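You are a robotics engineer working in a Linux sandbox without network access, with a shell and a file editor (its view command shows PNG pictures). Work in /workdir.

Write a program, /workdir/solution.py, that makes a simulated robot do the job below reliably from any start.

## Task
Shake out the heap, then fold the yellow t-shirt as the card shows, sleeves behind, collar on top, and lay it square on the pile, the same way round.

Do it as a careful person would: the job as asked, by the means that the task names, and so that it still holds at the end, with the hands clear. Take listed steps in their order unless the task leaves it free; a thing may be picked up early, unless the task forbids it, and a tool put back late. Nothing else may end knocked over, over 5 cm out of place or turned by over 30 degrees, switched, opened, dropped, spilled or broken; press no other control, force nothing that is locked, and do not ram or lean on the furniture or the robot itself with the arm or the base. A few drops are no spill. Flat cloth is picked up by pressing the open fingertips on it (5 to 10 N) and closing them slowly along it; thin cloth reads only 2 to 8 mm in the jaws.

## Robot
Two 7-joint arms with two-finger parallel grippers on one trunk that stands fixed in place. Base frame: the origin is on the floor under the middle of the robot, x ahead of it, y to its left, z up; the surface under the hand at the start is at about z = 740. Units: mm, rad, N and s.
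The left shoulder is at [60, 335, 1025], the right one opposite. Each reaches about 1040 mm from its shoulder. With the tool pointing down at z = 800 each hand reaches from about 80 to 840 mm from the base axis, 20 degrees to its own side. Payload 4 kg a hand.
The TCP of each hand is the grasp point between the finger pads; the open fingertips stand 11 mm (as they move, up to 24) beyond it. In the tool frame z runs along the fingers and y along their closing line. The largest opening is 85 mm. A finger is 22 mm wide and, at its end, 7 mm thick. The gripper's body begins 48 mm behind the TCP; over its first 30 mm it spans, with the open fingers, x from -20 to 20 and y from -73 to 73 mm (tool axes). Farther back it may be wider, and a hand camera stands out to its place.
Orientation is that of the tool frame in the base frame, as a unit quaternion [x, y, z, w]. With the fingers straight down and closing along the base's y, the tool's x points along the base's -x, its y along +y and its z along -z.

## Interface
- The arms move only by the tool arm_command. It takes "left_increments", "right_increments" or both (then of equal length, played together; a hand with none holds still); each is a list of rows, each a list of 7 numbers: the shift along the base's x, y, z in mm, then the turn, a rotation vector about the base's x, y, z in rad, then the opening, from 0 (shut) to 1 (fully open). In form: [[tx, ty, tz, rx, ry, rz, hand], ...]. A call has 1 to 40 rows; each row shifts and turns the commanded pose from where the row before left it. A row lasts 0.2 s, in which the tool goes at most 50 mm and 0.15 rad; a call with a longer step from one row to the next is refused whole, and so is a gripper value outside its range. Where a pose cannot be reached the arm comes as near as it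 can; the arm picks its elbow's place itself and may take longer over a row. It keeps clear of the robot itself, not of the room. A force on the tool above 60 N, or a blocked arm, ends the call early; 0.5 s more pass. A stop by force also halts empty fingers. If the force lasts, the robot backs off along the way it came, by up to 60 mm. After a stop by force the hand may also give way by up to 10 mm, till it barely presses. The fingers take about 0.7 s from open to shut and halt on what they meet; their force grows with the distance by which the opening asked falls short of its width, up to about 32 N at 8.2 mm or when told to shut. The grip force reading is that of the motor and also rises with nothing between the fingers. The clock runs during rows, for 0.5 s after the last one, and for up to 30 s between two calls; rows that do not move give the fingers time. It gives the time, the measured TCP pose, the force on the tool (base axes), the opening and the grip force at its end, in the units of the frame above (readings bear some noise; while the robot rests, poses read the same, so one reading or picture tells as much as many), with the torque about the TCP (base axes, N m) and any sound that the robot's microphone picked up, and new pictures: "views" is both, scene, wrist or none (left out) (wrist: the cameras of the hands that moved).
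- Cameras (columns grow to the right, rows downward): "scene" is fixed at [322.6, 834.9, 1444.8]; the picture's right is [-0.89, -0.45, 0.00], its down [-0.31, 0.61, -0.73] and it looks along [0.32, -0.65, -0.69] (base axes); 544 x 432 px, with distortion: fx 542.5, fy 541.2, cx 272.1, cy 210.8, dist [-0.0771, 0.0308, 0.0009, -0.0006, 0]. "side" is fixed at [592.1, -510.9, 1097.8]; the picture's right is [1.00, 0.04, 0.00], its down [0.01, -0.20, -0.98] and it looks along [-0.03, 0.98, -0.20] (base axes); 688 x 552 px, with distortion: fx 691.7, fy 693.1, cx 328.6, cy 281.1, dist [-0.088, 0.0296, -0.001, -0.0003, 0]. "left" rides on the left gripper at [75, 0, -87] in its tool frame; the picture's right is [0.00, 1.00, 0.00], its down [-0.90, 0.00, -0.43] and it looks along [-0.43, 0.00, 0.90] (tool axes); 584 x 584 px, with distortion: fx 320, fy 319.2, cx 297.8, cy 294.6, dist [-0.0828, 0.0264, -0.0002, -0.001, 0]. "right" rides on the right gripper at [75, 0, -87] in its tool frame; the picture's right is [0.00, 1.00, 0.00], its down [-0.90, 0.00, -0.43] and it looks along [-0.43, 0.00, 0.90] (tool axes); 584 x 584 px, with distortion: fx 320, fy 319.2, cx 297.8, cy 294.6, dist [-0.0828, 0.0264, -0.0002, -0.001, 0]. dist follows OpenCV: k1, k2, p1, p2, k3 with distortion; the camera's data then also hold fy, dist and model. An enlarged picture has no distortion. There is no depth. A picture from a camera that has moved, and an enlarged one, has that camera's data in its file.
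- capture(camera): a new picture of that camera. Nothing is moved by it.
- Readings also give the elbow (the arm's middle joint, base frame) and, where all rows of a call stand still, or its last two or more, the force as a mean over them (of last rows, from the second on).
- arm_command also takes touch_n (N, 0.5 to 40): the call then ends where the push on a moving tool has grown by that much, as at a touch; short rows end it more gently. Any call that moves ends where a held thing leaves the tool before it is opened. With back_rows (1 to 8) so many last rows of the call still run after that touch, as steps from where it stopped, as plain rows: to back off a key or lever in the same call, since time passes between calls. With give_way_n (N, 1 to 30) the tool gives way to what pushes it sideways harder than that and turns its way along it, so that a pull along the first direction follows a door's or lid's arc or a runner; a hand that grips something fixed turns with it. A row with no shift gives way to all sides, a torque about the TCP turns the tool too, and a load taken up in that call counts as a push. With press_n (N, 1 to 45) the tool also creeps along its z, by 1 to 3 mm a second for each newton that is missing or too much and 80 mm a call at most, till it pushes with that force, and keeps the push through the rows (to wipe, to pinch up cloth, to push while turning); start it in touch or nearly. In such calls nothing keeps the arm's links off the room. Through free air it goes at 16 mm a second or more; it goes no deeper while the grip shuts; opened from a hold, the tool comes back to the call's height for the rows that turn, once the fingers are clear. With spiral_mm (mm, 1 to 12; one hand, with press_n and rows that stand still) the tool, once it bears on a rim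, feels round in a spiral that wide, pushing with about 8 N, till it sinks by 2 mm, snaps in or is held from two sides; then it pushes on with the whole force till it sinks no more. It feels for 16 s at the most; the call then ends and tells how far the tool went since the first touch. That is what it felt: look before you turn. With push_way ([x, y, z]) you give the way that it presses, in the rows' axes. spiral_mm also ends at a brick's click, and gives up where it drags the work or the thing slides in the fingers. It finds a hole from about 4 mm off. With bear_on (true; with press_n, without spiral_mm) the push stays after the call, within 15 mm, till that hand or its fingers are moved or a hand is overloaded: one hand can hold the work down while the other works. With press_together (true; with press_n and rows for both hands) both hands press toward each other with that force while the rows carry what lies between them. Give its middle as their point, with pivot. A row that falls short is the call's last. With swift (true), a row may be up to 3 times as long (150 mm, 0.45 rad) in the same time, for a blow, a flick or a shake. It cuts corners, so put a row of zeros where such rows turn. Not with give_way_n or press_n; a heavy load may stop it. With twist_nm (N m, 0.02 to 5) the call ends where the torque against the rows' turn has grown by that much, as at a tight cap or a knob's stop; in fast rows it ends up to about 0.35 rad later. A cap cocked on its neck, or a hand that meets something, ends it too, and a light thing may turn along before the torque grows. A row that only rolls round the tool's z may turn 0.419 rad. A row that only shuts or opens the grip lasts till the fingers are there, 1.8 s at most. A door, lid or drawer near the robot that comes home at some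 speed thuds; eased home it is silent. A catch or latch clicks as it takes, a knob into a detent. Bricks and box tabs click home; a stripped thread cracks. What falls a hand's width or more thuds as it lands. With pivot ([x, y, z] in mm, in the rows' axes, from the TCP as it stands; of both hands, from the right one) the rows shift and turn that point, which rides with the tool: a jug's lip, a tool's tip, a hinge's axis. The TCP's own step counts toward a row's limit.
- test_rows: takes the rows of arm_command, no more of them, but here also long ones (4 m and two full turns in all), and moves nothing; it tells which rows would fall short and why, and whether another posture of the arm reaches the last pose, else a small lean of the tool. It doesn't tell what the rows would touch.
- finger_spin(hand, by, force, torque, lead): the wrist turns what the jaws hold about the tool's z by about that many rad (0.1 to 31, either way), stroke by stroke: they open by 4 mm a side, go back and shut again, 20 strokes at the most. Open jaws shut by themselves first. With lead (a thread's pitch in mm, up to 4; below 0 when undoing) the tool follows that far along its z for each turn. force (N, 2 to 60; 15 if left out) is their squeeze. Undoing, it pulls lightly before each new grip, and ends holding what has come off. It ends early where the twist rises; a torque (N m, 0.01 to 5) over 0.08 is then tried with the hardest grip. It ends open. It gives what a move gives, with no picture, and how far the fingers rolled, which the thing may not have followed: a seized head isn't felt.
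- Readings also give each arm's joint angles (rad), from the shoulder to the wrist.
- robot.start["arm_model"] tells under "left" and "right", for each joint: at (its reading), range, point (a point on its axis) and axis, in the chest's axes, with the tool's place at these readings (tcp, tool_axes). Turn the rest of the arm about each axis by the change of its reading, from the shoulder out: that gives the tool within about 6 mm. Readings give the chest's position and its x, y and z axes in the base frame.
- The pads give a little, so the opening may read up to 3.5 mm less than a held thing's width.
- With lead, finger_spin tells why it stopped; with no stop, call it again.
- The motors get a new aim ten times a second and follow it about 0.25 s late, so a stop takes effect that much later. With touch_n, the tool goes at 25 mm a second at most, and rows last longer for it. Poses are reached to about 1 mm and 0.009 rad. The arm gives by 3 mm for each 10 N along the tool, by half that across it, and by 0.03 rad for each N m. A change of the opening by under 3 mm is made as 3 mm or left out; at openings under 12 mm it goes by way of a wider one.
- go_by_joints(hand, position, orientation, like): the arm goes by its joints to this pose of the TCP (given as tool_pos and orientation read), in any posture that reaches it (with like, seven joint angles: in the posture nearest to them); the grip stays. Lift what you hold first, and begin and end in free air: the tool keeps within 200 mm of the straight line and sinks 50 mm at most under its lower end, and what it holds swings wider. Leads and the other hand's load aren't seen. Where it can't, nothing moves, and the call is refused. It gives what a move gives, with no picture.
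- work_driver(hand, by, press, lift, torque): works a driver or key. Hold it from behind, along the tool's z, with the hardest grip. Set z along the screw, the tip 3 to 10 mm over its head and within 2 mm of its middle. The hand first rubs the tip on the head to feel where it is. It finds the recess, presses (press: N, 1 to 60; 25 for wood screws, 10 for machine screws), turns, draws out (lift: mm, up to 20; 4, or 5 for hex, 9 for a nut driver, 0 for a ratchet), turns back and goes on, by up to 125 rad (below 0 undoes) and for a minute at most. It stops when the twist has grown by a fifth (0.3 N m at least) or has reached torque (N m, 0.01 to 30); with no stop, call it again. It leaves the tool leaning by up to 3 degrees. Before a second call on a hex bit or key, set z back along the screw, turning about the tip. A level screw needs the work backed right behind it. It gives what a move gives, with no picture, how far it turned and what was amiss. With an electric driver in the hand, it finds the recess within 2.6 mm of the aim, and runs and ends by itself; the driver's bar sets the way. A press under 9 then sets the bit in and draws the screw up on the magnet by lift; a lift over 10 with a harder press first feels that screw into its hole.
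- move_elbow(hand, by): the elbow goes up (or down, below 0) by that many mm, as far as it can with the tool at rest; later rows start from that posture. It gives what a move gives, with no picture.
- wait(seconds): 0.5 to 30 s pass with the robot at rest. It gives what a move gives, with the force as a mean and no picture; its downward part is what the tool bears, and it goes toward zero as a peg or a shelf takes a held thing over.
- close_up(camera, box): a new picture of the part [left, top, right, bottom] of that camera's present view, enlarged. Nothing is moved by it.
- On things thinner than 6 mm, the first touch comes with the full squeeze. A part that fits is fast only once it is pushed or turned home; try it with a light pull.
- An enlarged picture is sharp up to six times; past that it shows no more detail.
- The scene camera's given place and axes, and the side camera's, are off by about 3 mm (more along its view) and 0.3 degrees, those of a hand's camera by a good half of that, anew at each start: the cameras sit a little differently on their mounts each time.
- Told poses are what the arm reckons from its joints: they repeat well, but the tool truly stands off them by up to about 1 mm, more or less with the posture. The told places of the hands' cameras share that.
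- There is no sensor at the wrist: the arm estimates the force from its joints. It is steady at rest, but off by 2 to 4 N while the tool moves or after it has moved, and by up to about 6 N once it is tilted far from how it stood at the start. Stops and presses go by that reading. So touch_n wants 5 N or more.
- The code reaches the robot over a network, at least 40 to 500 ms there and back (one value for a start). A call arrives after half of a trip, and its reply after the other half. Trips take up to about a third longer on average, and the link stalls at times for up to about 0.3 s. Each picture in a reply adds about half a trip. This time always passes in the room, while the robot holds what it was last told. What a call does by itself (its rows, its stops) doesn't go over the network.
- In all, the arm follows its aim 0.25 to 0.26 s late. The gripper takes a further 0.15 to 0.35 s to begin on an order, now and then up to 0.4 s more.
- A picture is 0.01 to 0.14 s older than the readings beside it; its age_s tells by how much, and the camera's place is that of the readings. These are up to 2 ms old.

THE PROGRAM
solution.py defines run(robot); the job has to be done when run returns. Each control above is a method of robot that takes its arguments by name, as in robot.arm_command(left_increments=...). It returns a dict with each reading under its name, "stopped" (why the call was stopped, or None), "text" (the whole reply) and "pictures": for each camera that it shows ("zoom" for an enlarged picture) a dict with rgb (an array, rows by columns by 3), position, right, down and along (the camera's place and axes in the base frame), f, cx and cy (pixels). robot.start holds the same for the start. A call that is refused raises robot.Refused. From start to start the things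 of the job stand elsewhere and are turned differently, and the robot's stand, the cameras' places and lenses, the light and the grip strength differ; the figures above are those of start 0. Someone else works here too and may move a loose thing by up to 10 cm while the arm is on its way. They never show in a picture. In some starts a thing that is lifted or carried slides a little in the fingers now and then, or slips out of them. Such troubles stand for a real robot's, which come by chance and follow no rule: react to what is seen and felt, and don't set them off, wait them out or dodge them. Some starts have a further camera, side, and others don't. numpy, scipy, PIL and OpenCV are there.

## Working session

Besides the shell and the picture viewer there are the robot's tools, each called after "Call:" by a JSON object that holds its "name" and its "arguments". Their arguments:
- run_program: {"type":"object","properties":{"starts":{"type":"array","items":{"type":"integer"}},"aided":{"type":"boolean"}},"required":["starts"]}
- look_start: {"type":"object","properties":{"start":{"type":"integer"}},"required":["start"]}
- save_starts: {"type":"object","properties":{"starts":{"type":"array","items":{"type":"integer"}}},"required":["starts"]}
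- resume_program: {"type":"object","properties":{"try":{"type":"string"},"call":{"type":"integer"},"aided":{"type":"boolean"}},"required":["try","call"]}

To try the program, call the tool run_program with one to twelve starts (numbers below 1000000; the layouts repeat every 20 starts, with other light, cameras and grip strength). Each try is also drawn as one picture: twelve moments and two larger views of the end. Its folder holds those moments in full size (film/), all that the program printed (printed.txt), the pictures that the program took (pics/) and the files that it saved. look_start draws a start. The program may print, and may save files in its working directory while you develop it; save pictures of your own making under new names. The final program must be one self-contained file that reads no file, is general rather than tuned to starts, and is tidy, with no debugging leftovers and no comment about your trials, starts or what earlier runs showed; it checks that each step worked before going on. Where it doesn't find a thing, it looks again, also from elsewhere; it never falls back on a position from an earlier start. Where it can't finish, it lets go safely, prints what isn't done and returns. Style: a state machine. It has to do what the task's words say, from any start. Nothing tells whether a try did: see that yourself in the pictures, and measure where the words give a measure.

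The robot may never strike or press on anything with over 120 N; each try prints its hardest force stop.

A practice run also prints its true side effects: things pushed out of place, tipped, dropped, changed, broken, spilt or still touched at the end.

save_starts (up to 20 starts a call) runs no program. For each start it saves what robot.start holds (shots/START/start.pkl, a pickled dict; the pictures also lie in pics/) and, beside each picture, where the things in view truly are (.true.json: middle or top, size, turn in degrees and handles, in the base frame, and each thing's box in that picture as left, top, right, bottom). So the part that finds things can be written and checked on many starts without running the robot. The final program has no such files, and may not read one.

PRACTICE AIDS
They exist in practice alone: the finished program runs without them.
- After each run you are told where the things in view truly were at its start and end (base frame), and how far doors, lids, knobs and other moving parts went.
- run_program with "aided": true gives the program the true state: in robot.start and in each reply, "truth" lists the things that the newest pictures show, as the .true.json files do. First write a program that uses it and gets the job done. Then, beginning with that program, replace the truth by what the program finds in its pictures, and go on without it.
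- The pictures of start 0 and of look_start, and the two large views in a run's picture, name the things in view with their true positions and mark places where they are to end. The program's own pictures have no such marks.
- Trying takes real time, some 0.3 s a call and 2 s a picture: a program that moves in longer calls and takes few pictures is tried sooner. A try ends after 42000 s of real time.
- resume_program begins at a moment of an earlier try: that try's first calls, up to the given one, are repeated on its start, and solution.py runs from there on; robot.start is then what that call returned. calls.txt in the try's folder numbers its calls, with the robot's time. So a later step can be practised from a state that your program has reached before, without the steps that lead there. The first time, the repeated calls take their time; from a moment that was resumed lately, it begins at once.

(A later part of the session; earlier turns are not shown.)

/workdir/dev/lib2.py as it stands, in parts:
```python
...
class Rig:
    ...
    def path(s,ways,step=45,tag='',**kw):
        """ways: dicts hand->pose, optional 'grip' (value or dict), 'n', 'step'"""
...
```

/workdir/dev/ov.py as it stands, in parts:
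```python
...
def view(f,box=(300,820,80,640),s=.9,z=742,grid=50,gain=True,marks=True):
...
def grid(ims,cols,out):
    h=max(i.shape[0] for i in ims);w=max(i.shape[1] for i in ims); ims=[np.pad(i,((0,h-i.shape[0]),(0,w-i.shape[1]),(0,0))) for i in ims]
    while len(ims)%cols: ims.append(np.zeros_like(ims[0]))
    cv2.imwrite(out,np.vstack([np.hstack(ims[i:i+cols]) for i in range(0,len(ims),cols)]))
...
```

View /workdir/out/a.png

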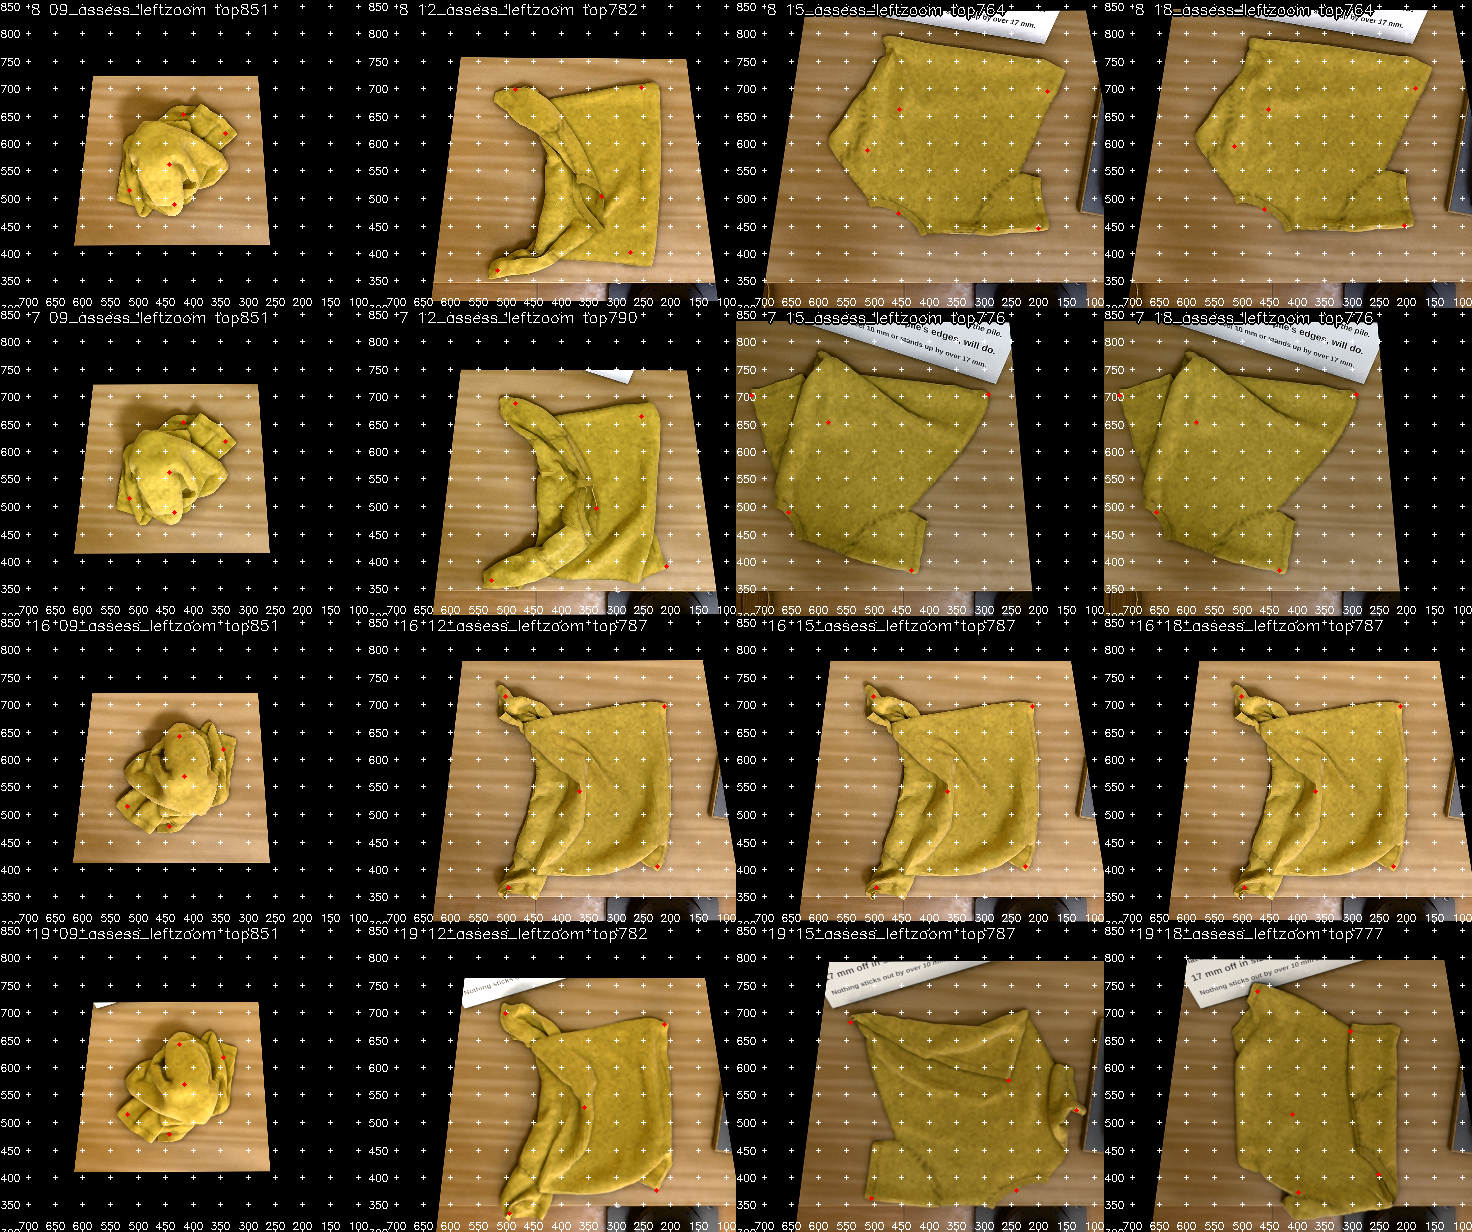

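```bash
cd /workdir && python3 - <<'EOF'
import sys; sys.path.insert(0,'dev'); import ov,glob
R='/workdir/runs/'
ims=[ov.view(R+f,b,1.5) for f,b in (('006_start14/18_fold_sides_leftzoom.pkl',(480,800,140,460)),('006_start14/21_fold_sides_leftzoom.pkl',(480,800,160,480)),('006_start12/21_fold_sides_leftzoom.pkl',(480,800,160,480)),('006_start5/15_assess_leftzoom.pkl',(520,840,160,480)),('006_start9/15_assess_leftzoom.pkl',(520,840,160,480)),('004_start9/flat_zoom.pkl',(520,840,160,480)))]
ov.grid(ims,3,'out/a.png')
import re
rows=[]
for f in sorted(glob.glob(R+'006_*/log.txt')):
    L=open(f).read().split('\n')
    for i,l in enumerate(L):
        if 'pinch]' in l and i and 'pinch]' in L[i-1]:
            for h in 'lr':
                m=re.search(h+r':\[(.*?)\] F\[(.*?)\] w([\d.]+) g(\d+)',l); m0=re.search(h+r':\[(.*?)\] F\[(.*?)\] w([\d.]+) g(\d+)',L[i-1])
                if m: rows.append((l.split(']')[0][1:-6][-6:],round(float(m0[3])),float(m[3]),int(m[4])))
import collections
d=collections.defaultdict(list)
for r in rows: d[r[:2]].append(f'{r[2]}/{r[3]}')
for k in sorted(d): print(k,' '.join(sorted(d[k])))
EOF
```

```text
('d_side', 26) 1.5/22 2.7/22
('d_side', 32) 0.0/34 0.0/35 2.0/28 2.0/40 2.0/40 2.0/44 2.4/28 2.5/29 2.5/34 2.8/30 2.8/40 2.9/44 3.1/29 3.5/34
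('d_side', 33) 0.0/35
('shake', 38) 1.9/39 1.9/44 2.0/29 2.0/40 2.0/41 2.3/22 2.4/41 2.5/40 2.7/39 2.8/29 3.1/29 3.2/44 3.4/22 3.9/28
('shake', 50) 12.4/2 2.3/44 2.8/40 2.9/44 2.9/45 3.2/14 3.2/24 3.2/27 3.2/28 3.2/28 3.2/30 3.5/29 4.0/17 4.0/5 4.0/9 4.4/13 4.4/44 4.5/10
('spread', 26) 1.5/34 1.9/22 2.0/34 2.0/44 2.7/22 2.8/34 3.0/22 3.4/22 4.4/7
('spread', 27) 0.0/27
('spread', 31) 2.8/40
('spread', 32) 0.0/32 2.0/28 2.0/40 2.4/41 2.5/30 2.7/39 2.7/43 2.8/29 2.8/29 3.1/40 3.1/5 3.2/28 3.2/40 3.2/44 3.5/30 3.6/40 3.6/40 3.9/29 4.0/6 4.5/29 4.6/6 4.6/6
('spread', 33) 1.9/39 2.8/40 4.8/30
```

View /workdir/out/a.png

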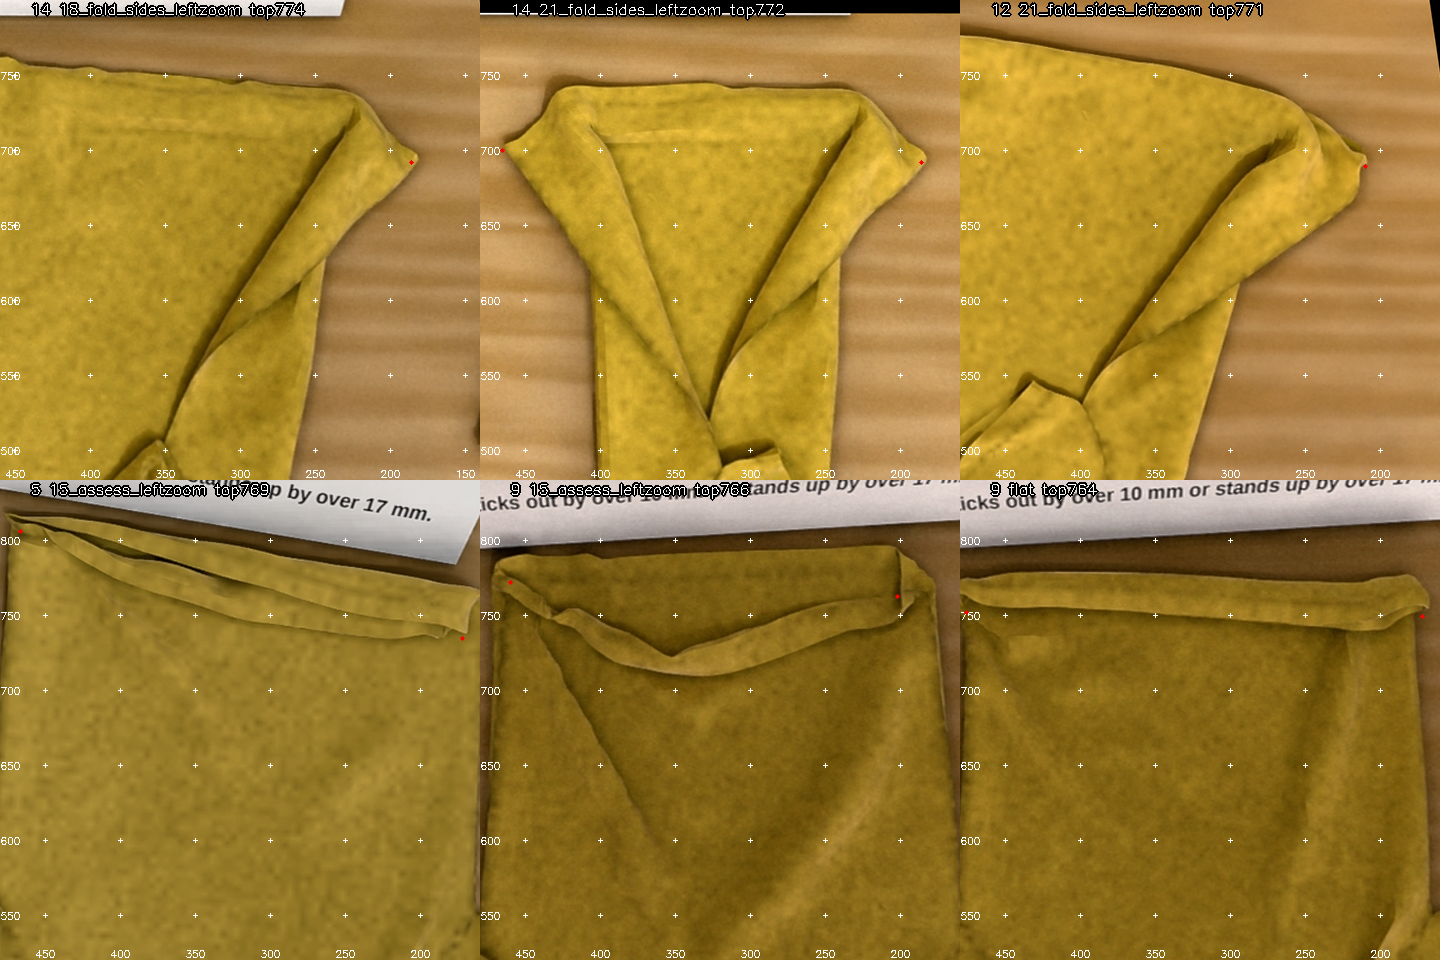

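```bash
cd /workdir && for k in 0 2 5 6 8 9 10 12 14 15 16 17; do echo $k $(grep tension runs/004_start$k/log.txt | awk '{printf "%s:%s ",$2,$3}'); done; grep -h "side \|  pile\|strip" runs/006_start{2,12,9,1,6}/log.txt | cut -c1-200; grep -h "truth.*assess" runs/006_start{2,12,14}/log.txt | cut -c1-330 | sed -n '2,3p;9,10p'
```

```text
0 300:0.1 340:0.1 380:0.4 420:0.7 460:5.0
2 300:-1.2 340:-0.4 380:-1.2 420:0.0 460:4.4
5 300:-1.0 340:-0.1 380:0.2 420:0.3 460:2.0 500:5.7
6 300:1.9 340:1.7 380:1.6 420:0.3 460:2.3
8 300:-0.1 340:0.2 380:-0.7 420:-0.2 460:2.3
9 300:-0.9 340:-0.3 380:-1.2 420:-0.1 460:2.0 500:6.7
10 300:0.6 340:1.6 380:1.2 420:1.2 460:3.2
12 300:-0.4 340:0.6 380:1.6 420:0.8 460:4.8
14 300:0.6 340:2.2 380:1.2 420:1.6 460:4.4
15 300:2.2 340:1.8 380:0.9 420:1.3 460:0.6 500:0.2
16 300:-0.5 340:0.8 380:0.2 420:0.2 460:1.8 500:6.9
17 300:-0.7 340:0.4 380:0.2 420:0.3 460:1.6 500:7.2
     pile ([613, -2], 8.7, 220, 193) 787.4 edge 349.0 place ([807, 299], -16.0)
     side -1 92.0 top ([408, 456], -22.9) [[-132, -205, -247, -222, -162, -161, -161, -160, -161, -159], [122, 161, 159, 158, 155, 158, 159, 157, 159, 164]]
     side 1 99.4 top ([418, 479], -26.9) [[-82, -83, -85, -86, -88, -91, -108, -126, -145, -151], [139, 169, 168, 164, 162, 164, 164, 162, 161, 154]]
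     pile ([506, -1], 4.7, 217, 183) 789.6 edge 346.0 place ([768, 346], -8.0)
     side -1 92.0 top ([365, 451], -15.9) [[-146, -215, -252, -220, -163, -162, -162, -161, -160, -156], [121, 172, 171, 168, 156, 158, 159, 161, 163, 98]]
     side 1 96.2 top ([367, 458], -17.2) [[-88, -89, -89, -87, -87, -86, -85, -116, -141, -115], [126, 174, 172, 168, 158, 158, 159, 161, 163, 69]]
     pile ([625, -37], 2.9, 219, 183) 786.7 edge 346.0 place ([772, 330], 0.0)
     side -1 92.0 top ([348, 315], 1.2) [[-138, -202, -251, -221, -161, -159, -157, -153, -150, -148], [138, 205, 211, 191, 162, 158, 154, 152, 150, 149]]
     side 1 99.6 top ([348, 332], -1.2) [[-86, -86, -86, -84, -84, -81, -106, -125, -141, -127], [145, 207, 206, 185, 160, 158, 154, 152, 149, 149]]
     pile ([505, -5], 10.8, 218, 182) 787.4 edge 350.0 place ([748, 440], -18.0)
     side -1 92.0 top ([329, 536], -13.0) [[-131, -207, -246, -222, -162, -159, -158, -157, -156, -155], [146, 202, 190, 176, 162, 160, 158, 156, 155, 157]]
     side 1 91.7 top ([334, 559], -16.5) [[-93, -93, -93, -92, -91, -89, -101, -111, -120, -129], [152, 200, 188, 174, 161, 159, 157, 155, 154, 155]]
     pile ([591, -5], 16.8, 218, 182) 787.9 edge 346.0 place ([771, 344], -2.0)
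     side -1 92.0 top ([438, 427], -15.7) [[-161, -210, -189, -139, -145, -150, -156, -161, -166, 0], [88, 158, 161, 156, 151, 155, 156, 82, -86, 0]]
     side 1 88.5 top ([442, 439], -18.4) [[-105, -101, -97, -94, -95, -103, -128, -156, -127, 0], [81, 151, 154, 151, 151, 155, 163, 74, -61, 0]]
     truth 12_assess_leftzoom {'corners': [[720, 504, 752], [346, 535, 745], [371, 227, 752], [675, 236, 750]], 'top_z': 786.0, 'own_corners': [[652, 265, 742], [369, 230, 742], [355, 519, 759], [708, 487, 752]], 'lies_open': 0.54, 'neck': [519, 348, 754]}
     truth 15_assess_leftzoom {'corners': [[835, 451, 757], [528, 577, 750], [412, 196, 750], [747, 150, 742]], 'top_z': 778.0, 'own_corners': [[806, 441, 742], [747, 150, 742], [412, 196, 750], [555, 516, 753]], 'lies_open': 0.88, 'neck': [429, 448, 743]}
     truth 15_assess_leftzoom {'corners': [[774, 504, 754], [468, 586, 749], [402, 187, 748], [743, 209, 742]], 'top_z': 766.0, 'own_corners': [[740, 508, 742], [743, 209, 742], [397, 197, 753], [511, 521, 755]], 'lies_open': 0.85, 'neck': [382, 448, 742]}
     truth 18_assess_leftzoom {'corners': [[773, 499, 746], [474, 588, 748], [399, 186, 747], [734, 203, 746]], 'top_z': 766.0, 'own_corners': [[735, 505, 742], [734, 203, 746], [399, 186, 747], [505, 524, 754]], 'lies_open': 0.85, 'neck': [380, 442, 742]}
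```

View /workdir/runs/006_start12/film.png

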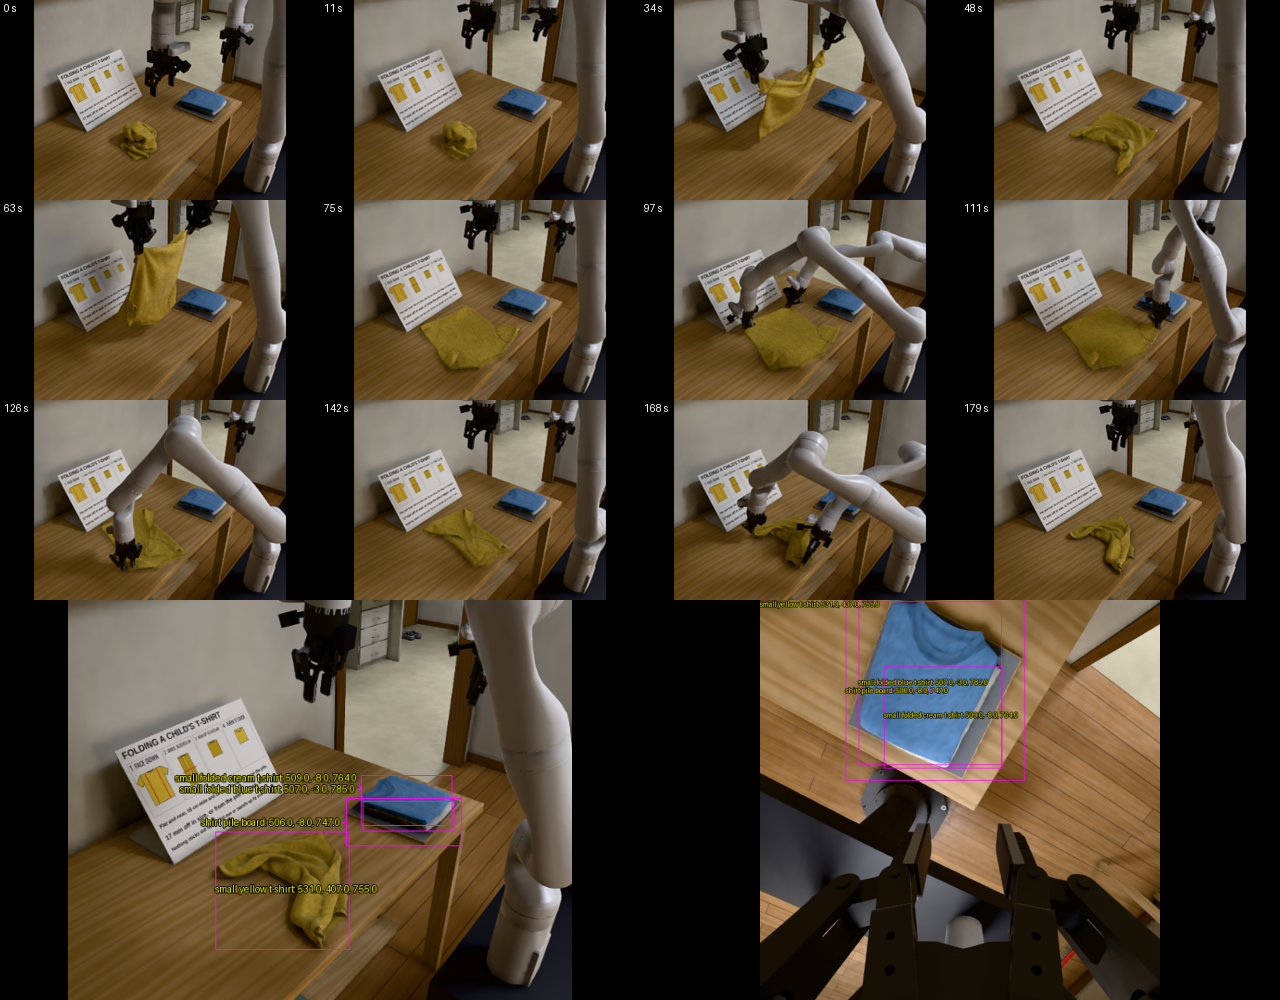

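```bash
cd /workdir && ls && ls src dev runs && cat dev/build.sh && wc -l src/*.py dev/*.py
```

```text
dev
out
pics
runs
shots
solution.py
src
start0
dev:
build.sh
cam.py
dry3.py
exp5.py
exp_base.py
exp_t.py
fake.py
fake2.py
lg.py
lib0.py
lib1.py
lib2.py
mont.py
ov.py
p1.py
p2.py
p3.py
sheet.py
t_seg.py
t_vis.py
v.py

runs:
002_start0
003_start0
003_start1
003_start12
003_start2
003_start5
003_start6
004_start0
004_start10
004_start12
004_start14
004_start15
004_start16
004_start17
004_start2
004_start5
004_start6
004_start8
004_start9
005_start1
005_start12
005_start14
005_start16
005_start19
005_start2
005_start4
005_start5
005_start6
005_start7
005_start8
005_start9
006_start1
006_start12
006_start14
006_start16
006_start19
006_start2
006_start4
006_start5
006_start6
006_start7
006_start8
006_start9
007_start14
008_start2

src:
a_head.py
b_vision.py
c_arms.py
d_job.py
#!/bin/bash
cd /workdir; cat src/a_head.py src/b_vision.py src/c_arms.py src/d_job.py > ${OUT:-solution.py}
if [ -n "$1" ]; then cat dev/exp_base.py dev/$1.py >> ${OUT:-solution.py}; fi
    77 src/a_head.py
   185 src/b_vision.py
   204 src/c_arms.py
   476 src/d_job.py
    33 dev/cam.py
    18 dev/dry3.py
    47 dev/exp5.py
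    41 dev/exp_base.py
     4 dev/exp_t.py
    48 dev/fake.py
    87 dev/fake2.py
    14 dev/lg.py
    55 dev/lib0.py
    81 dev/lib1.py
   122 dev/lib2.py
    17 dev/mont.py
    34 dev/ov.py
    20 dev/p1.py
    59 dev/p2.py
   179 dev/p3.py
    18 dev/sheet.py
    21 dev/t_seg.py
    26 dev/t_vis.py
    11 dev/v.py
  1877 total
```

```bash
cd /workdir && cat src/a_head.py src/b_vision.py
```

```text
"""Shake out a heaped t-shirt, fold it as the card shows and lay it on the pile.

Lengths are in mm and angles in degrees, in the robot's base frame.
"""
import enum
import itertools
import math
from dataclasses import dataclass

import cv2
import numpy as np
from scipy import ndimage, signal
from scipy.spatial.transform import Rotation

HANDS = ("left", "right")
UP = np.array([0.0, 0.0, 1.0])
TABLE = 740.0

# The shirt lying flat, and the folded size and tolerance that the card gives.
SHIRT_LENGTH, SHIRT_WIDTH = 440.0, 320.0
SLEEVE_TIP = (90.0, 245.0)          # below the top, and out from the middle
FOLDED_LENGTH, FOLDED_WIDTH = 220.0, 180.0
TOLERANCE = 17.0


# ---------------------------------------------------------------- geometry

def unit(angle):
    return np.array([math.cos(math.radians(angle)), math.sin(math.radians(angle))])


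def heading(vector):
    return math.degrees(math.atan2(vector[1], vector[0]))


def wrap(angle, period=360.0):
    return (angle + period / 2) % period - period / 2


def norm(vector):
    return float(np.linalg.norm(vector))


@dataclass
class Frame:
    """A place and a direction on the table; "across" counts to the left of it."""
    origin: np.ndarray
    angle: float

    @property
    def ahead(self):
        return unit(self.angle)

    @property
    def left(self):
        return unit(self.angle + 90)

    def at(self, along, across=0.0):
        return self.origin + self.ahead * along + self.left * across

    def local(self, points):
        offset = np.asarray(points) - self.origin
        return offset @ self.ahead, offset @ self.left


@dataclass
class Box(Frame):
    """A rectangle about its middle, with its length along the direction."""
    length: float
    width: float

    def distance(self, points):
        along, across = self.local(points)
        return np.hypot(np.maximum(abs(along) - self.length / 2, 0),
                        np.maximum(abs(across) - self.width / 2, 0))


# ------------------------------------------------------------------ vision

PLAN_ORIGIN = np.array([150.0, -350.0])     # plan views: rows are x, columns y, 1 mm each
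PLAN_SHAPE = (850, 1350)


def project(picture, points):
    offset = np.asarray(points, np.float32) - np.float32(picture["position"])
    depth = np.maximum(offset @ np.float32(picture["along"]), 1.0)
    u = offset @ np.float32(picture["right"]) / depth
    v = offset @ np.float32(picture["down"]) / depth
    if picture.get("dist") is not None:
        k1, k2, p1, p2 = (float(k) for k in picture["dist"][:4])
        r2 = np.minimum(u * u + v * v, 3.0)
        gain = 1 + k1 * r2 + k2 * r2 * r2
        u, v = (u * gain + 2 * p1 * u * v + p2 * (r2 + 2 * u * u),
                v * gain + p1 * (r2 + 2 * v * v) + 2 * p2 * u * v)
    pixels = [picture["f"] * u + picture["cx"], picture.get("fy", picture["f"]) * v + picture["cy"]]
    return np.stack(pixels, -1).astype(np.float32)


def largest_patch(mask):
    """The mask's largest patch, without specks and holes."""
    mask = cv2.morphologyEx(mask.astype(np.uint8), cv2.MORPH_OPEN, np.ones((3, 3), np.uint8))
    contours, _ = cv2.findContours(mask, cv2.RETR_EXTERNAL, cv2.CHAIN_APPROX_NONE)
    patch = np.zeros_like(mask)
    if contours:
        cv2.drawContours(patch, [max(contours, key=cv2.contourArea)], -1, 1, -1)
    return patch


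def outline_of(mask):
    contours, _ = cv2.findContours(mask, cv2.RETR_EXTERNAL, cv2.CHAIN_APPROX_NONE)
    return max(contours, key=len)[:, 0, ::-1] + PLAN_ORIGIN


def disc(radius):
    return cv2.getStructuringElement(cv2.MORPH_ELLIPSE, (2 * radius + 1,) * 2)


class Plan:
    """A picture redrawn as seen from straight above, true to scale at one height."""

    def __init__(self, picture, height):
        rows, columns = np.indices(PLAN_SHAPE, np.float32)
        points = np.dstack([rows + PLAN_ORIGIN[0], columns + PLAN_ORIGIN[1], rows * 0 + height])
        self.rgb = cv2.remap(np.float32(picture["rgb"]), project(picture, points), None,
                             cv2.INTER_LINEAR)
        red, green, blue = np.moveaxis(cv2.GaussianBlur(self.rgb, (0, 0), 1.3), -1, 0)
        self.brightness = (red + green + blue) / 3
        self.hue = (green - blue) / np.maximum(red - blue, 10)
        self.warmth = (red - blue) / np.maximum(np.maximum(red, blue), 20)
        self.warm = (self.warmth > 0.3) & (red > 25)

    def wood(self, channel):
        return float(np.percentile(channel[self.warm], 25)) if self.warm.any() else 0.5

    def shirt(self):
        """The yellow cloth, told from the browner table by its hue."""
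        wood = self.wood(self.hue)
        yellow = self.hue[self.warm & (self.hue > wood + 0.12)]
        if len(yellow) < 4000:
            return None
        mask = largest_patch(self.warm & (self.hue > (wood + 0.02 + np.median(yellow)) / 2))
        return Cloth(mask, self.rgb) if mask.sum() > 8000 else None

    def pile_top(self):
        mask = largest_patch((self.warmth < -0.25) & (self.brightness > 20))
        return Cloth(mask, self.rgb) if mask.sum() > 15000 else None

    def card(self):
        """Outline points of the white card; those nearest the robot are its foot."""
        pale = (abs(self.warmth) < 0.6 * self.wood(self.warmth))
        pale &= self.brightness > 1.3 * self.wood(self.brightness)
        pale[:int(600 - PLAN_ORIGIN[0])] = False
        mask = largest_patch(cv2.morphologyEx(pale.astype(np.uint8), cv2.MORPH_CLOSE, disc(3)))
        return outline_of(mask)[::4] if mask.sum() > 1500 else None

    def table_edge(self):
        """The x of the table's near edge: the strongest step that runs all along y."""
        first, last = (int(x - PLAN_ORIGIN[0]) for x in (270, 440))
        columns = slice(int(150 - PLAN_ORIGIN[1]), int(750 - PLAN_ORIGIN[1]))
        colour = np.dstack([self.hue * 3, self.warmth, np.log(self.brightness + 5)])
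        colour = ndimage.uniform_filter1d(colour[first - 2:last + 2, columns], 15, axis=1)
        steps = np.median(np.linalg.norm(colour[4:] - colour[:-4], axis=2), axis=1)
        return PLAN_ORIGIN[0] + first + float(np.argmax(steps))


class Cloth:
    """The silhouette of a garment in a plan view, and what can be read from it."""

    def __init__(self, mask, rgb):
        self.mask, self.rgb = mask, rgb
        self.outline = outline_of(mask)
        self.points = np.argwhere(mask[::4, ::4]) * 4 + PLAN_ORIGIN
        self.middle = self.points.mean(0)
        self.area = float(mask.sum())

    def rounded(self, radius):
        """The outline without tips too slim for a fingertip."""
        return outline_of(largest_patch(cv2.morphologyEx(self.mask, cv2.MORPH_OPEN, disc(radius))))

    def sides(self, frame, stations):
        """Rows of the right and the left edge at these distances along the frame."""
        along, across = frame.local(self.outline)
        slices = [across[abs(along - station) < 3] for station in stations]
        return np.array([(s.min(), s.max()) if len(s) else (0.0, 0.0) for s in slices])

    def ends(self, frame, across, band=9.0):
        """The rear and the front edge on the line that far to the left of the frame."""
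        along, lateral = frame.local(self.outline)
        near = along[abs(lateral - across) < band]
        near = near if len(near) else along
        middle = (near.min() + near.max()) / 2
        return np.median(near[near <= middle]), np.median(near[near >= middle])

    def grip_points(self, frame, station, inset, margin):
        """A left and a right point on the front edge, within the width at that station."""
        right, left = self.sides(frame, [station])[0]
        middle, half = (left + right) / 2, max((left - right) / 2 - margin, 56)
        return [frame.at(self.ends(frame, across)[1] - inset, across) for across in (middle + half, middle - half)]

    def box(self, about):
        """The smallest rectangle round the garment, pointing nearest to that angle."""
        centre, size, angle = cv2.minAreaRect(np.float32(self.outline))
        quarters = round(wrap(about - angle) / 90)
        length, width = size[::-1] if quarters % 2 else size
        return Box(np.array(centre), wrap(angle + 90 * quarters), length, width)

    def corner_pairs(self):
        """Pairs of corners that stick out, the widest apart first."""
        outline = self.rounded(5)
        hull = cv2.convexHull(np.float32(outline))
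        corners = cv2.approxPolyDP(hull, 8, True)[:, 0].astype(float)
        pairs = sorted(itertools.combinations(corners, 2), key=lambda p: -norm(p[0] - p[1]))
        return [pair for pair in pairs if norm(pair[0] - pair[1]) > 150]

    def hem(self):
        """The middle of the hem, facing out, if the shirt's lower part lies open."""
        depth, best = 120.0, (0.0, None)
        for angle in range(0, 360, 2):
            frame = Frame(self.middle, angle)
            along, across = frame.local(self.points)
            front = np.percentile(along, 99) + 2
            across = across[along > front - depth]
            middle = np.percentile(across, [3, 97]).mean()
            inside = np.count_nonzero(abs(across - middle) < SHIRT_WIDTH / 2)
            overlap = inside / (SHIRT_WIDTH * depth / 16 + len(across) - inside)
            if overlap > best[0]:
                best = (overlap, Frame(frame.at(front, middle), angle))
        overlap, frame = best
        if overlap < 0.86:
            return None
        stations = np.arange(-120.0, 121.0, 20.0)
        slope, front = np.polyfit(stations, [self.ends(frame, s)[1] for s in stations], 1)
        middle = self.sides(frame, [front - 35]).mean()
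        return Frame(frame.at(front, middle), wrap(frame.angle - math.degrees(math.atan(slope))))

    def neckline(self, frame):
        """How clearly (0 to 1) a front neckline shows that opens along the frame, on its line."""
        low, high = (np.int32(f(self.outline, 0) - PLAN_ORIGIN) for f in (np.min, np.max))
        window = np.s_[low[0]:high[0] + 1, low[1]:high[1] + 1]
        light = np.log(self.rgb[window][..., :2].sum(-1) + 8)
        inner = cv2.erode(self.mask, disc(4))[window]
        xx, xy, yy = (ndimage.gaussian_filter(light, 1.6, order=o) for o in ((2, 0), (1, 1), (0, 2)))
        grain = np.median(abs(xx + yy)[inner > 0])
        seams = {}
        for angle in round(frame.angle) + np.arange(110, 251, 5):
            c, s = unit(angle)
            dark = (c * c * xx + 2 * c * s * xy + s * s * yy) / grain
            seams[angle] = np.pad(ndimage.maximum_filter(np.clip(dark / 3 - 0.5, 0, 1) * inner, 5), 80)
        height, width = light.shape
        centres = np.dstack(np.indices(light.shape)) + low + PLAN_ORIGIN
        near_line = abs(frame.local(centres)[1]) < 45
        best = 0.0
        for radius in (52, 56, 60, 64, 68):
            arc = []
            for angle, seam in seams.items():
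                row, column = np.int32(np.round(unit(angle) * radius)) + 80
                arc.append(seam[row:row + height, column:column + width][near_line])
            thirds = [part.mean(0) for part in np.array_split(np.array(arc), 3)]
            best = max(best, float(np.min(thirds, 0).max(initial=0)))
        return best
```

```bash
cd /workdir && cat src/c_arms.py
```

```text
# -------------------------------------------------------------------- arms
# A pose is [x, y, z, yaw, lean x, lean y] of the shut fingertips. The hand's camera stands
# on the side of the yaw, the jaws close across it, and the fingers point toward the lean.

SHOULDERS = {"left": np.array([60.0, 335.0, 1025.0]), "right": np.array([60.0, -335.0, 1025.0])}
UPPER_ARM, FOREARM, WRIST_TO_TIP = 420.8, 314.4, 331.5
TCP_TO_TIP = 22.0
FULL_OPENING = 85.0


class Trouble(Exception):
    """A step didn't go as meant; the hands may still hold cloth."""


def pose(point, z, yaw, lean=(0.0, 0.0)):
    return np.array([point[0], point[1], z, yaw, lean[0], lean[1]], float)


def shifted(target, sideways=(0.0, 0.0), up=0.0):
    return target + pose(sideways, up, 0.0)


def tilt_of(lean):
    return Rotation.from_rotvec([lean[1], -lean[0], 0.0], degrees=True)


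def rotation_of(target):
    return tilt_of(target[4:]) * Rotation.from_euler("ZX", [target[3], 180], degrees=True)


def bearing(hand, point):
    return heading(point[:2] - SHOULDERS[hand][:2])


def reachable(hand, target):
    tilt = math.radians(norm(target[4:]))
    fingers = np.append(unit(heading(target[4:])) * math.sin(tilt), -math.cos(tilt))
    arm = target[:3] - WRIST_TO_TIP * fingers - SHOULDERS[hand]
    length = norm(arm)
    if not 270 < length < 717:
        return False
    line = arm / length
    upward = UP - line * line[2]
    along = (length ** 2 + UPPER_ARM ** 2 - FOREARM ** 2) / (2 * length)
    elbow = along * line + upward / norm(upward) * math.sqrt(max(UPPER_ARM ** 2 - along ** 2, 0))
    return (arm - elbow) @ fingers / FOREARM > math.cos(1.98)


def within_reach(hand, target):
    """The pose, leaning away from the shoulder as much more as the arm needs."""
    outward = unit(bearing(hand, target))
    for extra in range(80):
        candidate = target + pose((0, 0), 0, 0, outward * extra)
        if reachable(hand, candidate):
            return candidate
    return target


def pinch_pose(hand, point, level, yaw, lean=0.0):
    """The reachable pose nearest to that yaw and lean with both fingertips equally low."""
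    options = itertools.product(range(-60, 61, 3), range(-30, 67, 2))
    for turn, tilt in sorted(options, key=lambda o: abs(o[0]) + 0.5 * abs(o[1] - lean)):
        candidate = pose(point, level, yaw + turn, unit(yaw + turn) * tilt)
        if abs(yaw + turn - bearing(hand, point)) < 165 and reachable(hand, shifted(candidate, up=8)):
            return candidate
    raise Trouble(f"the {hand} hand can't reach {np.round(point)}")


def finger_length(opening):
    """How far the fingertips stand beyond the TCP; they swing forward as they close."""
    return math.sqrt(57.1 ** 2 - (opening / 2 - 5.4) ** 2) - 32.4


@dataclass
class Way:
    """Poses that hands go to together, in steps of at most that length."""
    poses: dict
    step: float = 45.0
    opening: float = None


class Arms:
    PRESS = 7.0

    def __init__(self, robot):
        self.robot = robot
        self.reading = robot.start
        self.opening = {hand: min(robot.start[hand + "_grip_width"], FULL_OPENING) for hand in HANDS}
        self.pose = {}
        self.read_poses(HANDS)

    def measured(self, hand):
        rotation = Rotation.from_quat(self.reading[hand + "_orientation"])
        fingers = rotation.apply(UP)
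        tip = np.array(self.reading[hand + "_tool_pos"]) + TCP_TO_TIP * fingers
        lean = unit(heading(fingers)) * math.degrees(math.acos(np.clip(-fingers[2], -1, 1)))
        yaw = heading((tilt_of(lean).inv() * rotation).apply([1, 0, 0]))
        if hand in self.pose:
            near = self.pose[hand][3]
        else:
            roll = math.degrees(self.reading[hand + "_joint angles"][6])
            near = bearing(hand, tip) + (-roll if hand == "left" else roll)
        return pose(tip, tip[2], near + wrap(yaw - near), lean)

    def read_poses(self, hands):
        self.pose.update({hand: self.measured(hand) for hand in hands})

    def send(self, rows, **options):
        for first in range(0, len(next(iter(rows.values()))), 40):
            self.reading = self.robot.arm_command(
                **{hand + "_increments": rows[hand][first:first + 40] for hand in rows}, **options)
            if self.reading["stopped"]:
                self.read_poses(rows)
                raise Trouble(str(self.reading["stopped"]))

    def rows_to(self, hand, target, count):
        poses = np.linspace(self.pose[hand], target, count + 1)
        rotations = [rotation_of(p) for p in poses]
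        places = [p[:3] - TCP_TO_TIP * r.apply(UP) for p, r in zip(poses, rotations)]
        return np.array([[*(places[i + 1] - places[i]), *(rotations[i + 1] * rotations[i].inv()).as_rotvec()]
                         for i in range(count)])

    def move(self, *ways, swift=False):
        rows = {hand: [] for hand in HANDS if any(hand in way.poses for way in ways)}
        limits = np.array([49.5, 0.147]) * (3 if swift else 1)
        for way in ways:
            targets = {hand: way.poses.get(hand, self.pose[hand]) for hand in rows}
            farthest = max(norm(targets[hand][:3] - self.pose[hand][:3]) for hand in rows)
            count = max(math.ceil(farthest / way.step), 1)
            while True:
                parts = {hand: self.rows_to(hand, targets[hand], count) for hand in rows}
                sizes = np.linalg.norm(np.vstack(list(parts.values())).reshape(-1, 2, 3), axis=2)
                excess = (sizes / limits).max()
                if excess <= 1:
                    break
                count = max(count + 1, int(count * excess))
            for hand in rows:
                if way.opening is not None and hand in way.poses:
                    self.opening[hand] = way.opening
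                rows[hand] += [[*map(float, row), self.opening[hand] / FULL_OPENING] for row in parts[hand]]
                self.pose[hand] = np.array(targets[hand], float)
        self.send(rows, **({"swift": True} if swift else {}))
        if any(norm(self.measured(hand)[:3] - self.pose[hand][:3]) > 14 for hand in rows):
            self.reading = self.robot.wait(seconds=0.6)
            self.read_poses(rows)

    def offset(self, hands, sideways=(0.0, 0.0), up=0.0):
        return {hand: within_reach(hand, shifted(self.pose[hand], sideways, up)) for hand in hands}

    def holds(self, hand):
        return self.opening[hand] == 0 and self.reading[hand + "_grip_width"] > 1.0

    def check_hold(self, hands):
        for hand in hands:
            if not self.holds(hand):
                raise Trouble(f"the {hand} hand holds no cloth")

    def tension(self):
        line = self.pose["left"][:3] - self.pose["right"][:3]
        pull = np.subtract(self.reading["right_wrist_force"], self.reading["left_wrist_force"])
        return float(pull @ line) / norm(line) / 2

    def pinch(self, targets, opening, clearance=100.0):
        """Press the open fingertips on the cloth and shut them; tells whether all hold some."""
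        def above(height):
            poses = {}
            for hand, target in targets.items():
                tilt = math.radians(norm(target[4:]))
                lowest = (finger_length(opening) - TCP_TO_TIP) * math.cos(tilt) + 9 * math.sin(tilt)
                poses[hand] = shifted(target, up=height + lowest)
            return poses

        high = {hand: within_reach(hand, target) for hand, target in above(clearance).items()}
        self.move(Way(high, opening=opening), Way(above(30)), Way(above(7), step=12))
        self.read_poses(targets)
        if max(norm(self.pose[hand][:2] - targets[hand][:2]) for hand in targets) > 15:
            raise Trouble("a hand didn't get to the cloth")
        still = [0.0] * 6
        rows = [still + [opening / FULL_OPENING]] * 5 + [still + [0.0]] * 2
        self.opening.update(dict.fromkeys(targets, 0.0))
        self.send(dict.fromkeys(targets, rows), press_n=self.PRESS, push_way=[0, 0, -1])
        self.read_poses(targets)
        return all(self.holds(hand) for hand in targets)

    def let_go(self, hands, opening, sweep=(0.0, 0.0), rise=0.0):
        """Open, brush the pinched edge flat with a low sweep, and lift clear."""
        self.move(Way(self.offset(hands), opening=opening),
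                  Way(self.offset(hands, sweep, rise), step=12),
                  Way(self.offset(hands, sweep, rise + 25), step=25),
                  Way(self.offset(hands, sweep, rise + 100)))

    def picture(self, hand, points=None):
        """A picture from that hand's camera, enlarged on those points if any are given."""
        picture = self.robot.capture(camera=hand)["pictures"][hand]
        if points is not None:
            pixels = project(picture, points)
            side = picture["rgb"].shape[0] - 1
            size = min(np.ptp(pixels, axis=0).max(), side)
            corner = np.clip((pixels.min(0) + pixels.max(0) - size) / 2, 0, side - size)
            box = [int(v) for v in (*corner, *(corner + size))]
            picture = self.robot.close_up(camera=hand, box=box)["pictures"]["zoom"]
        return picture
```

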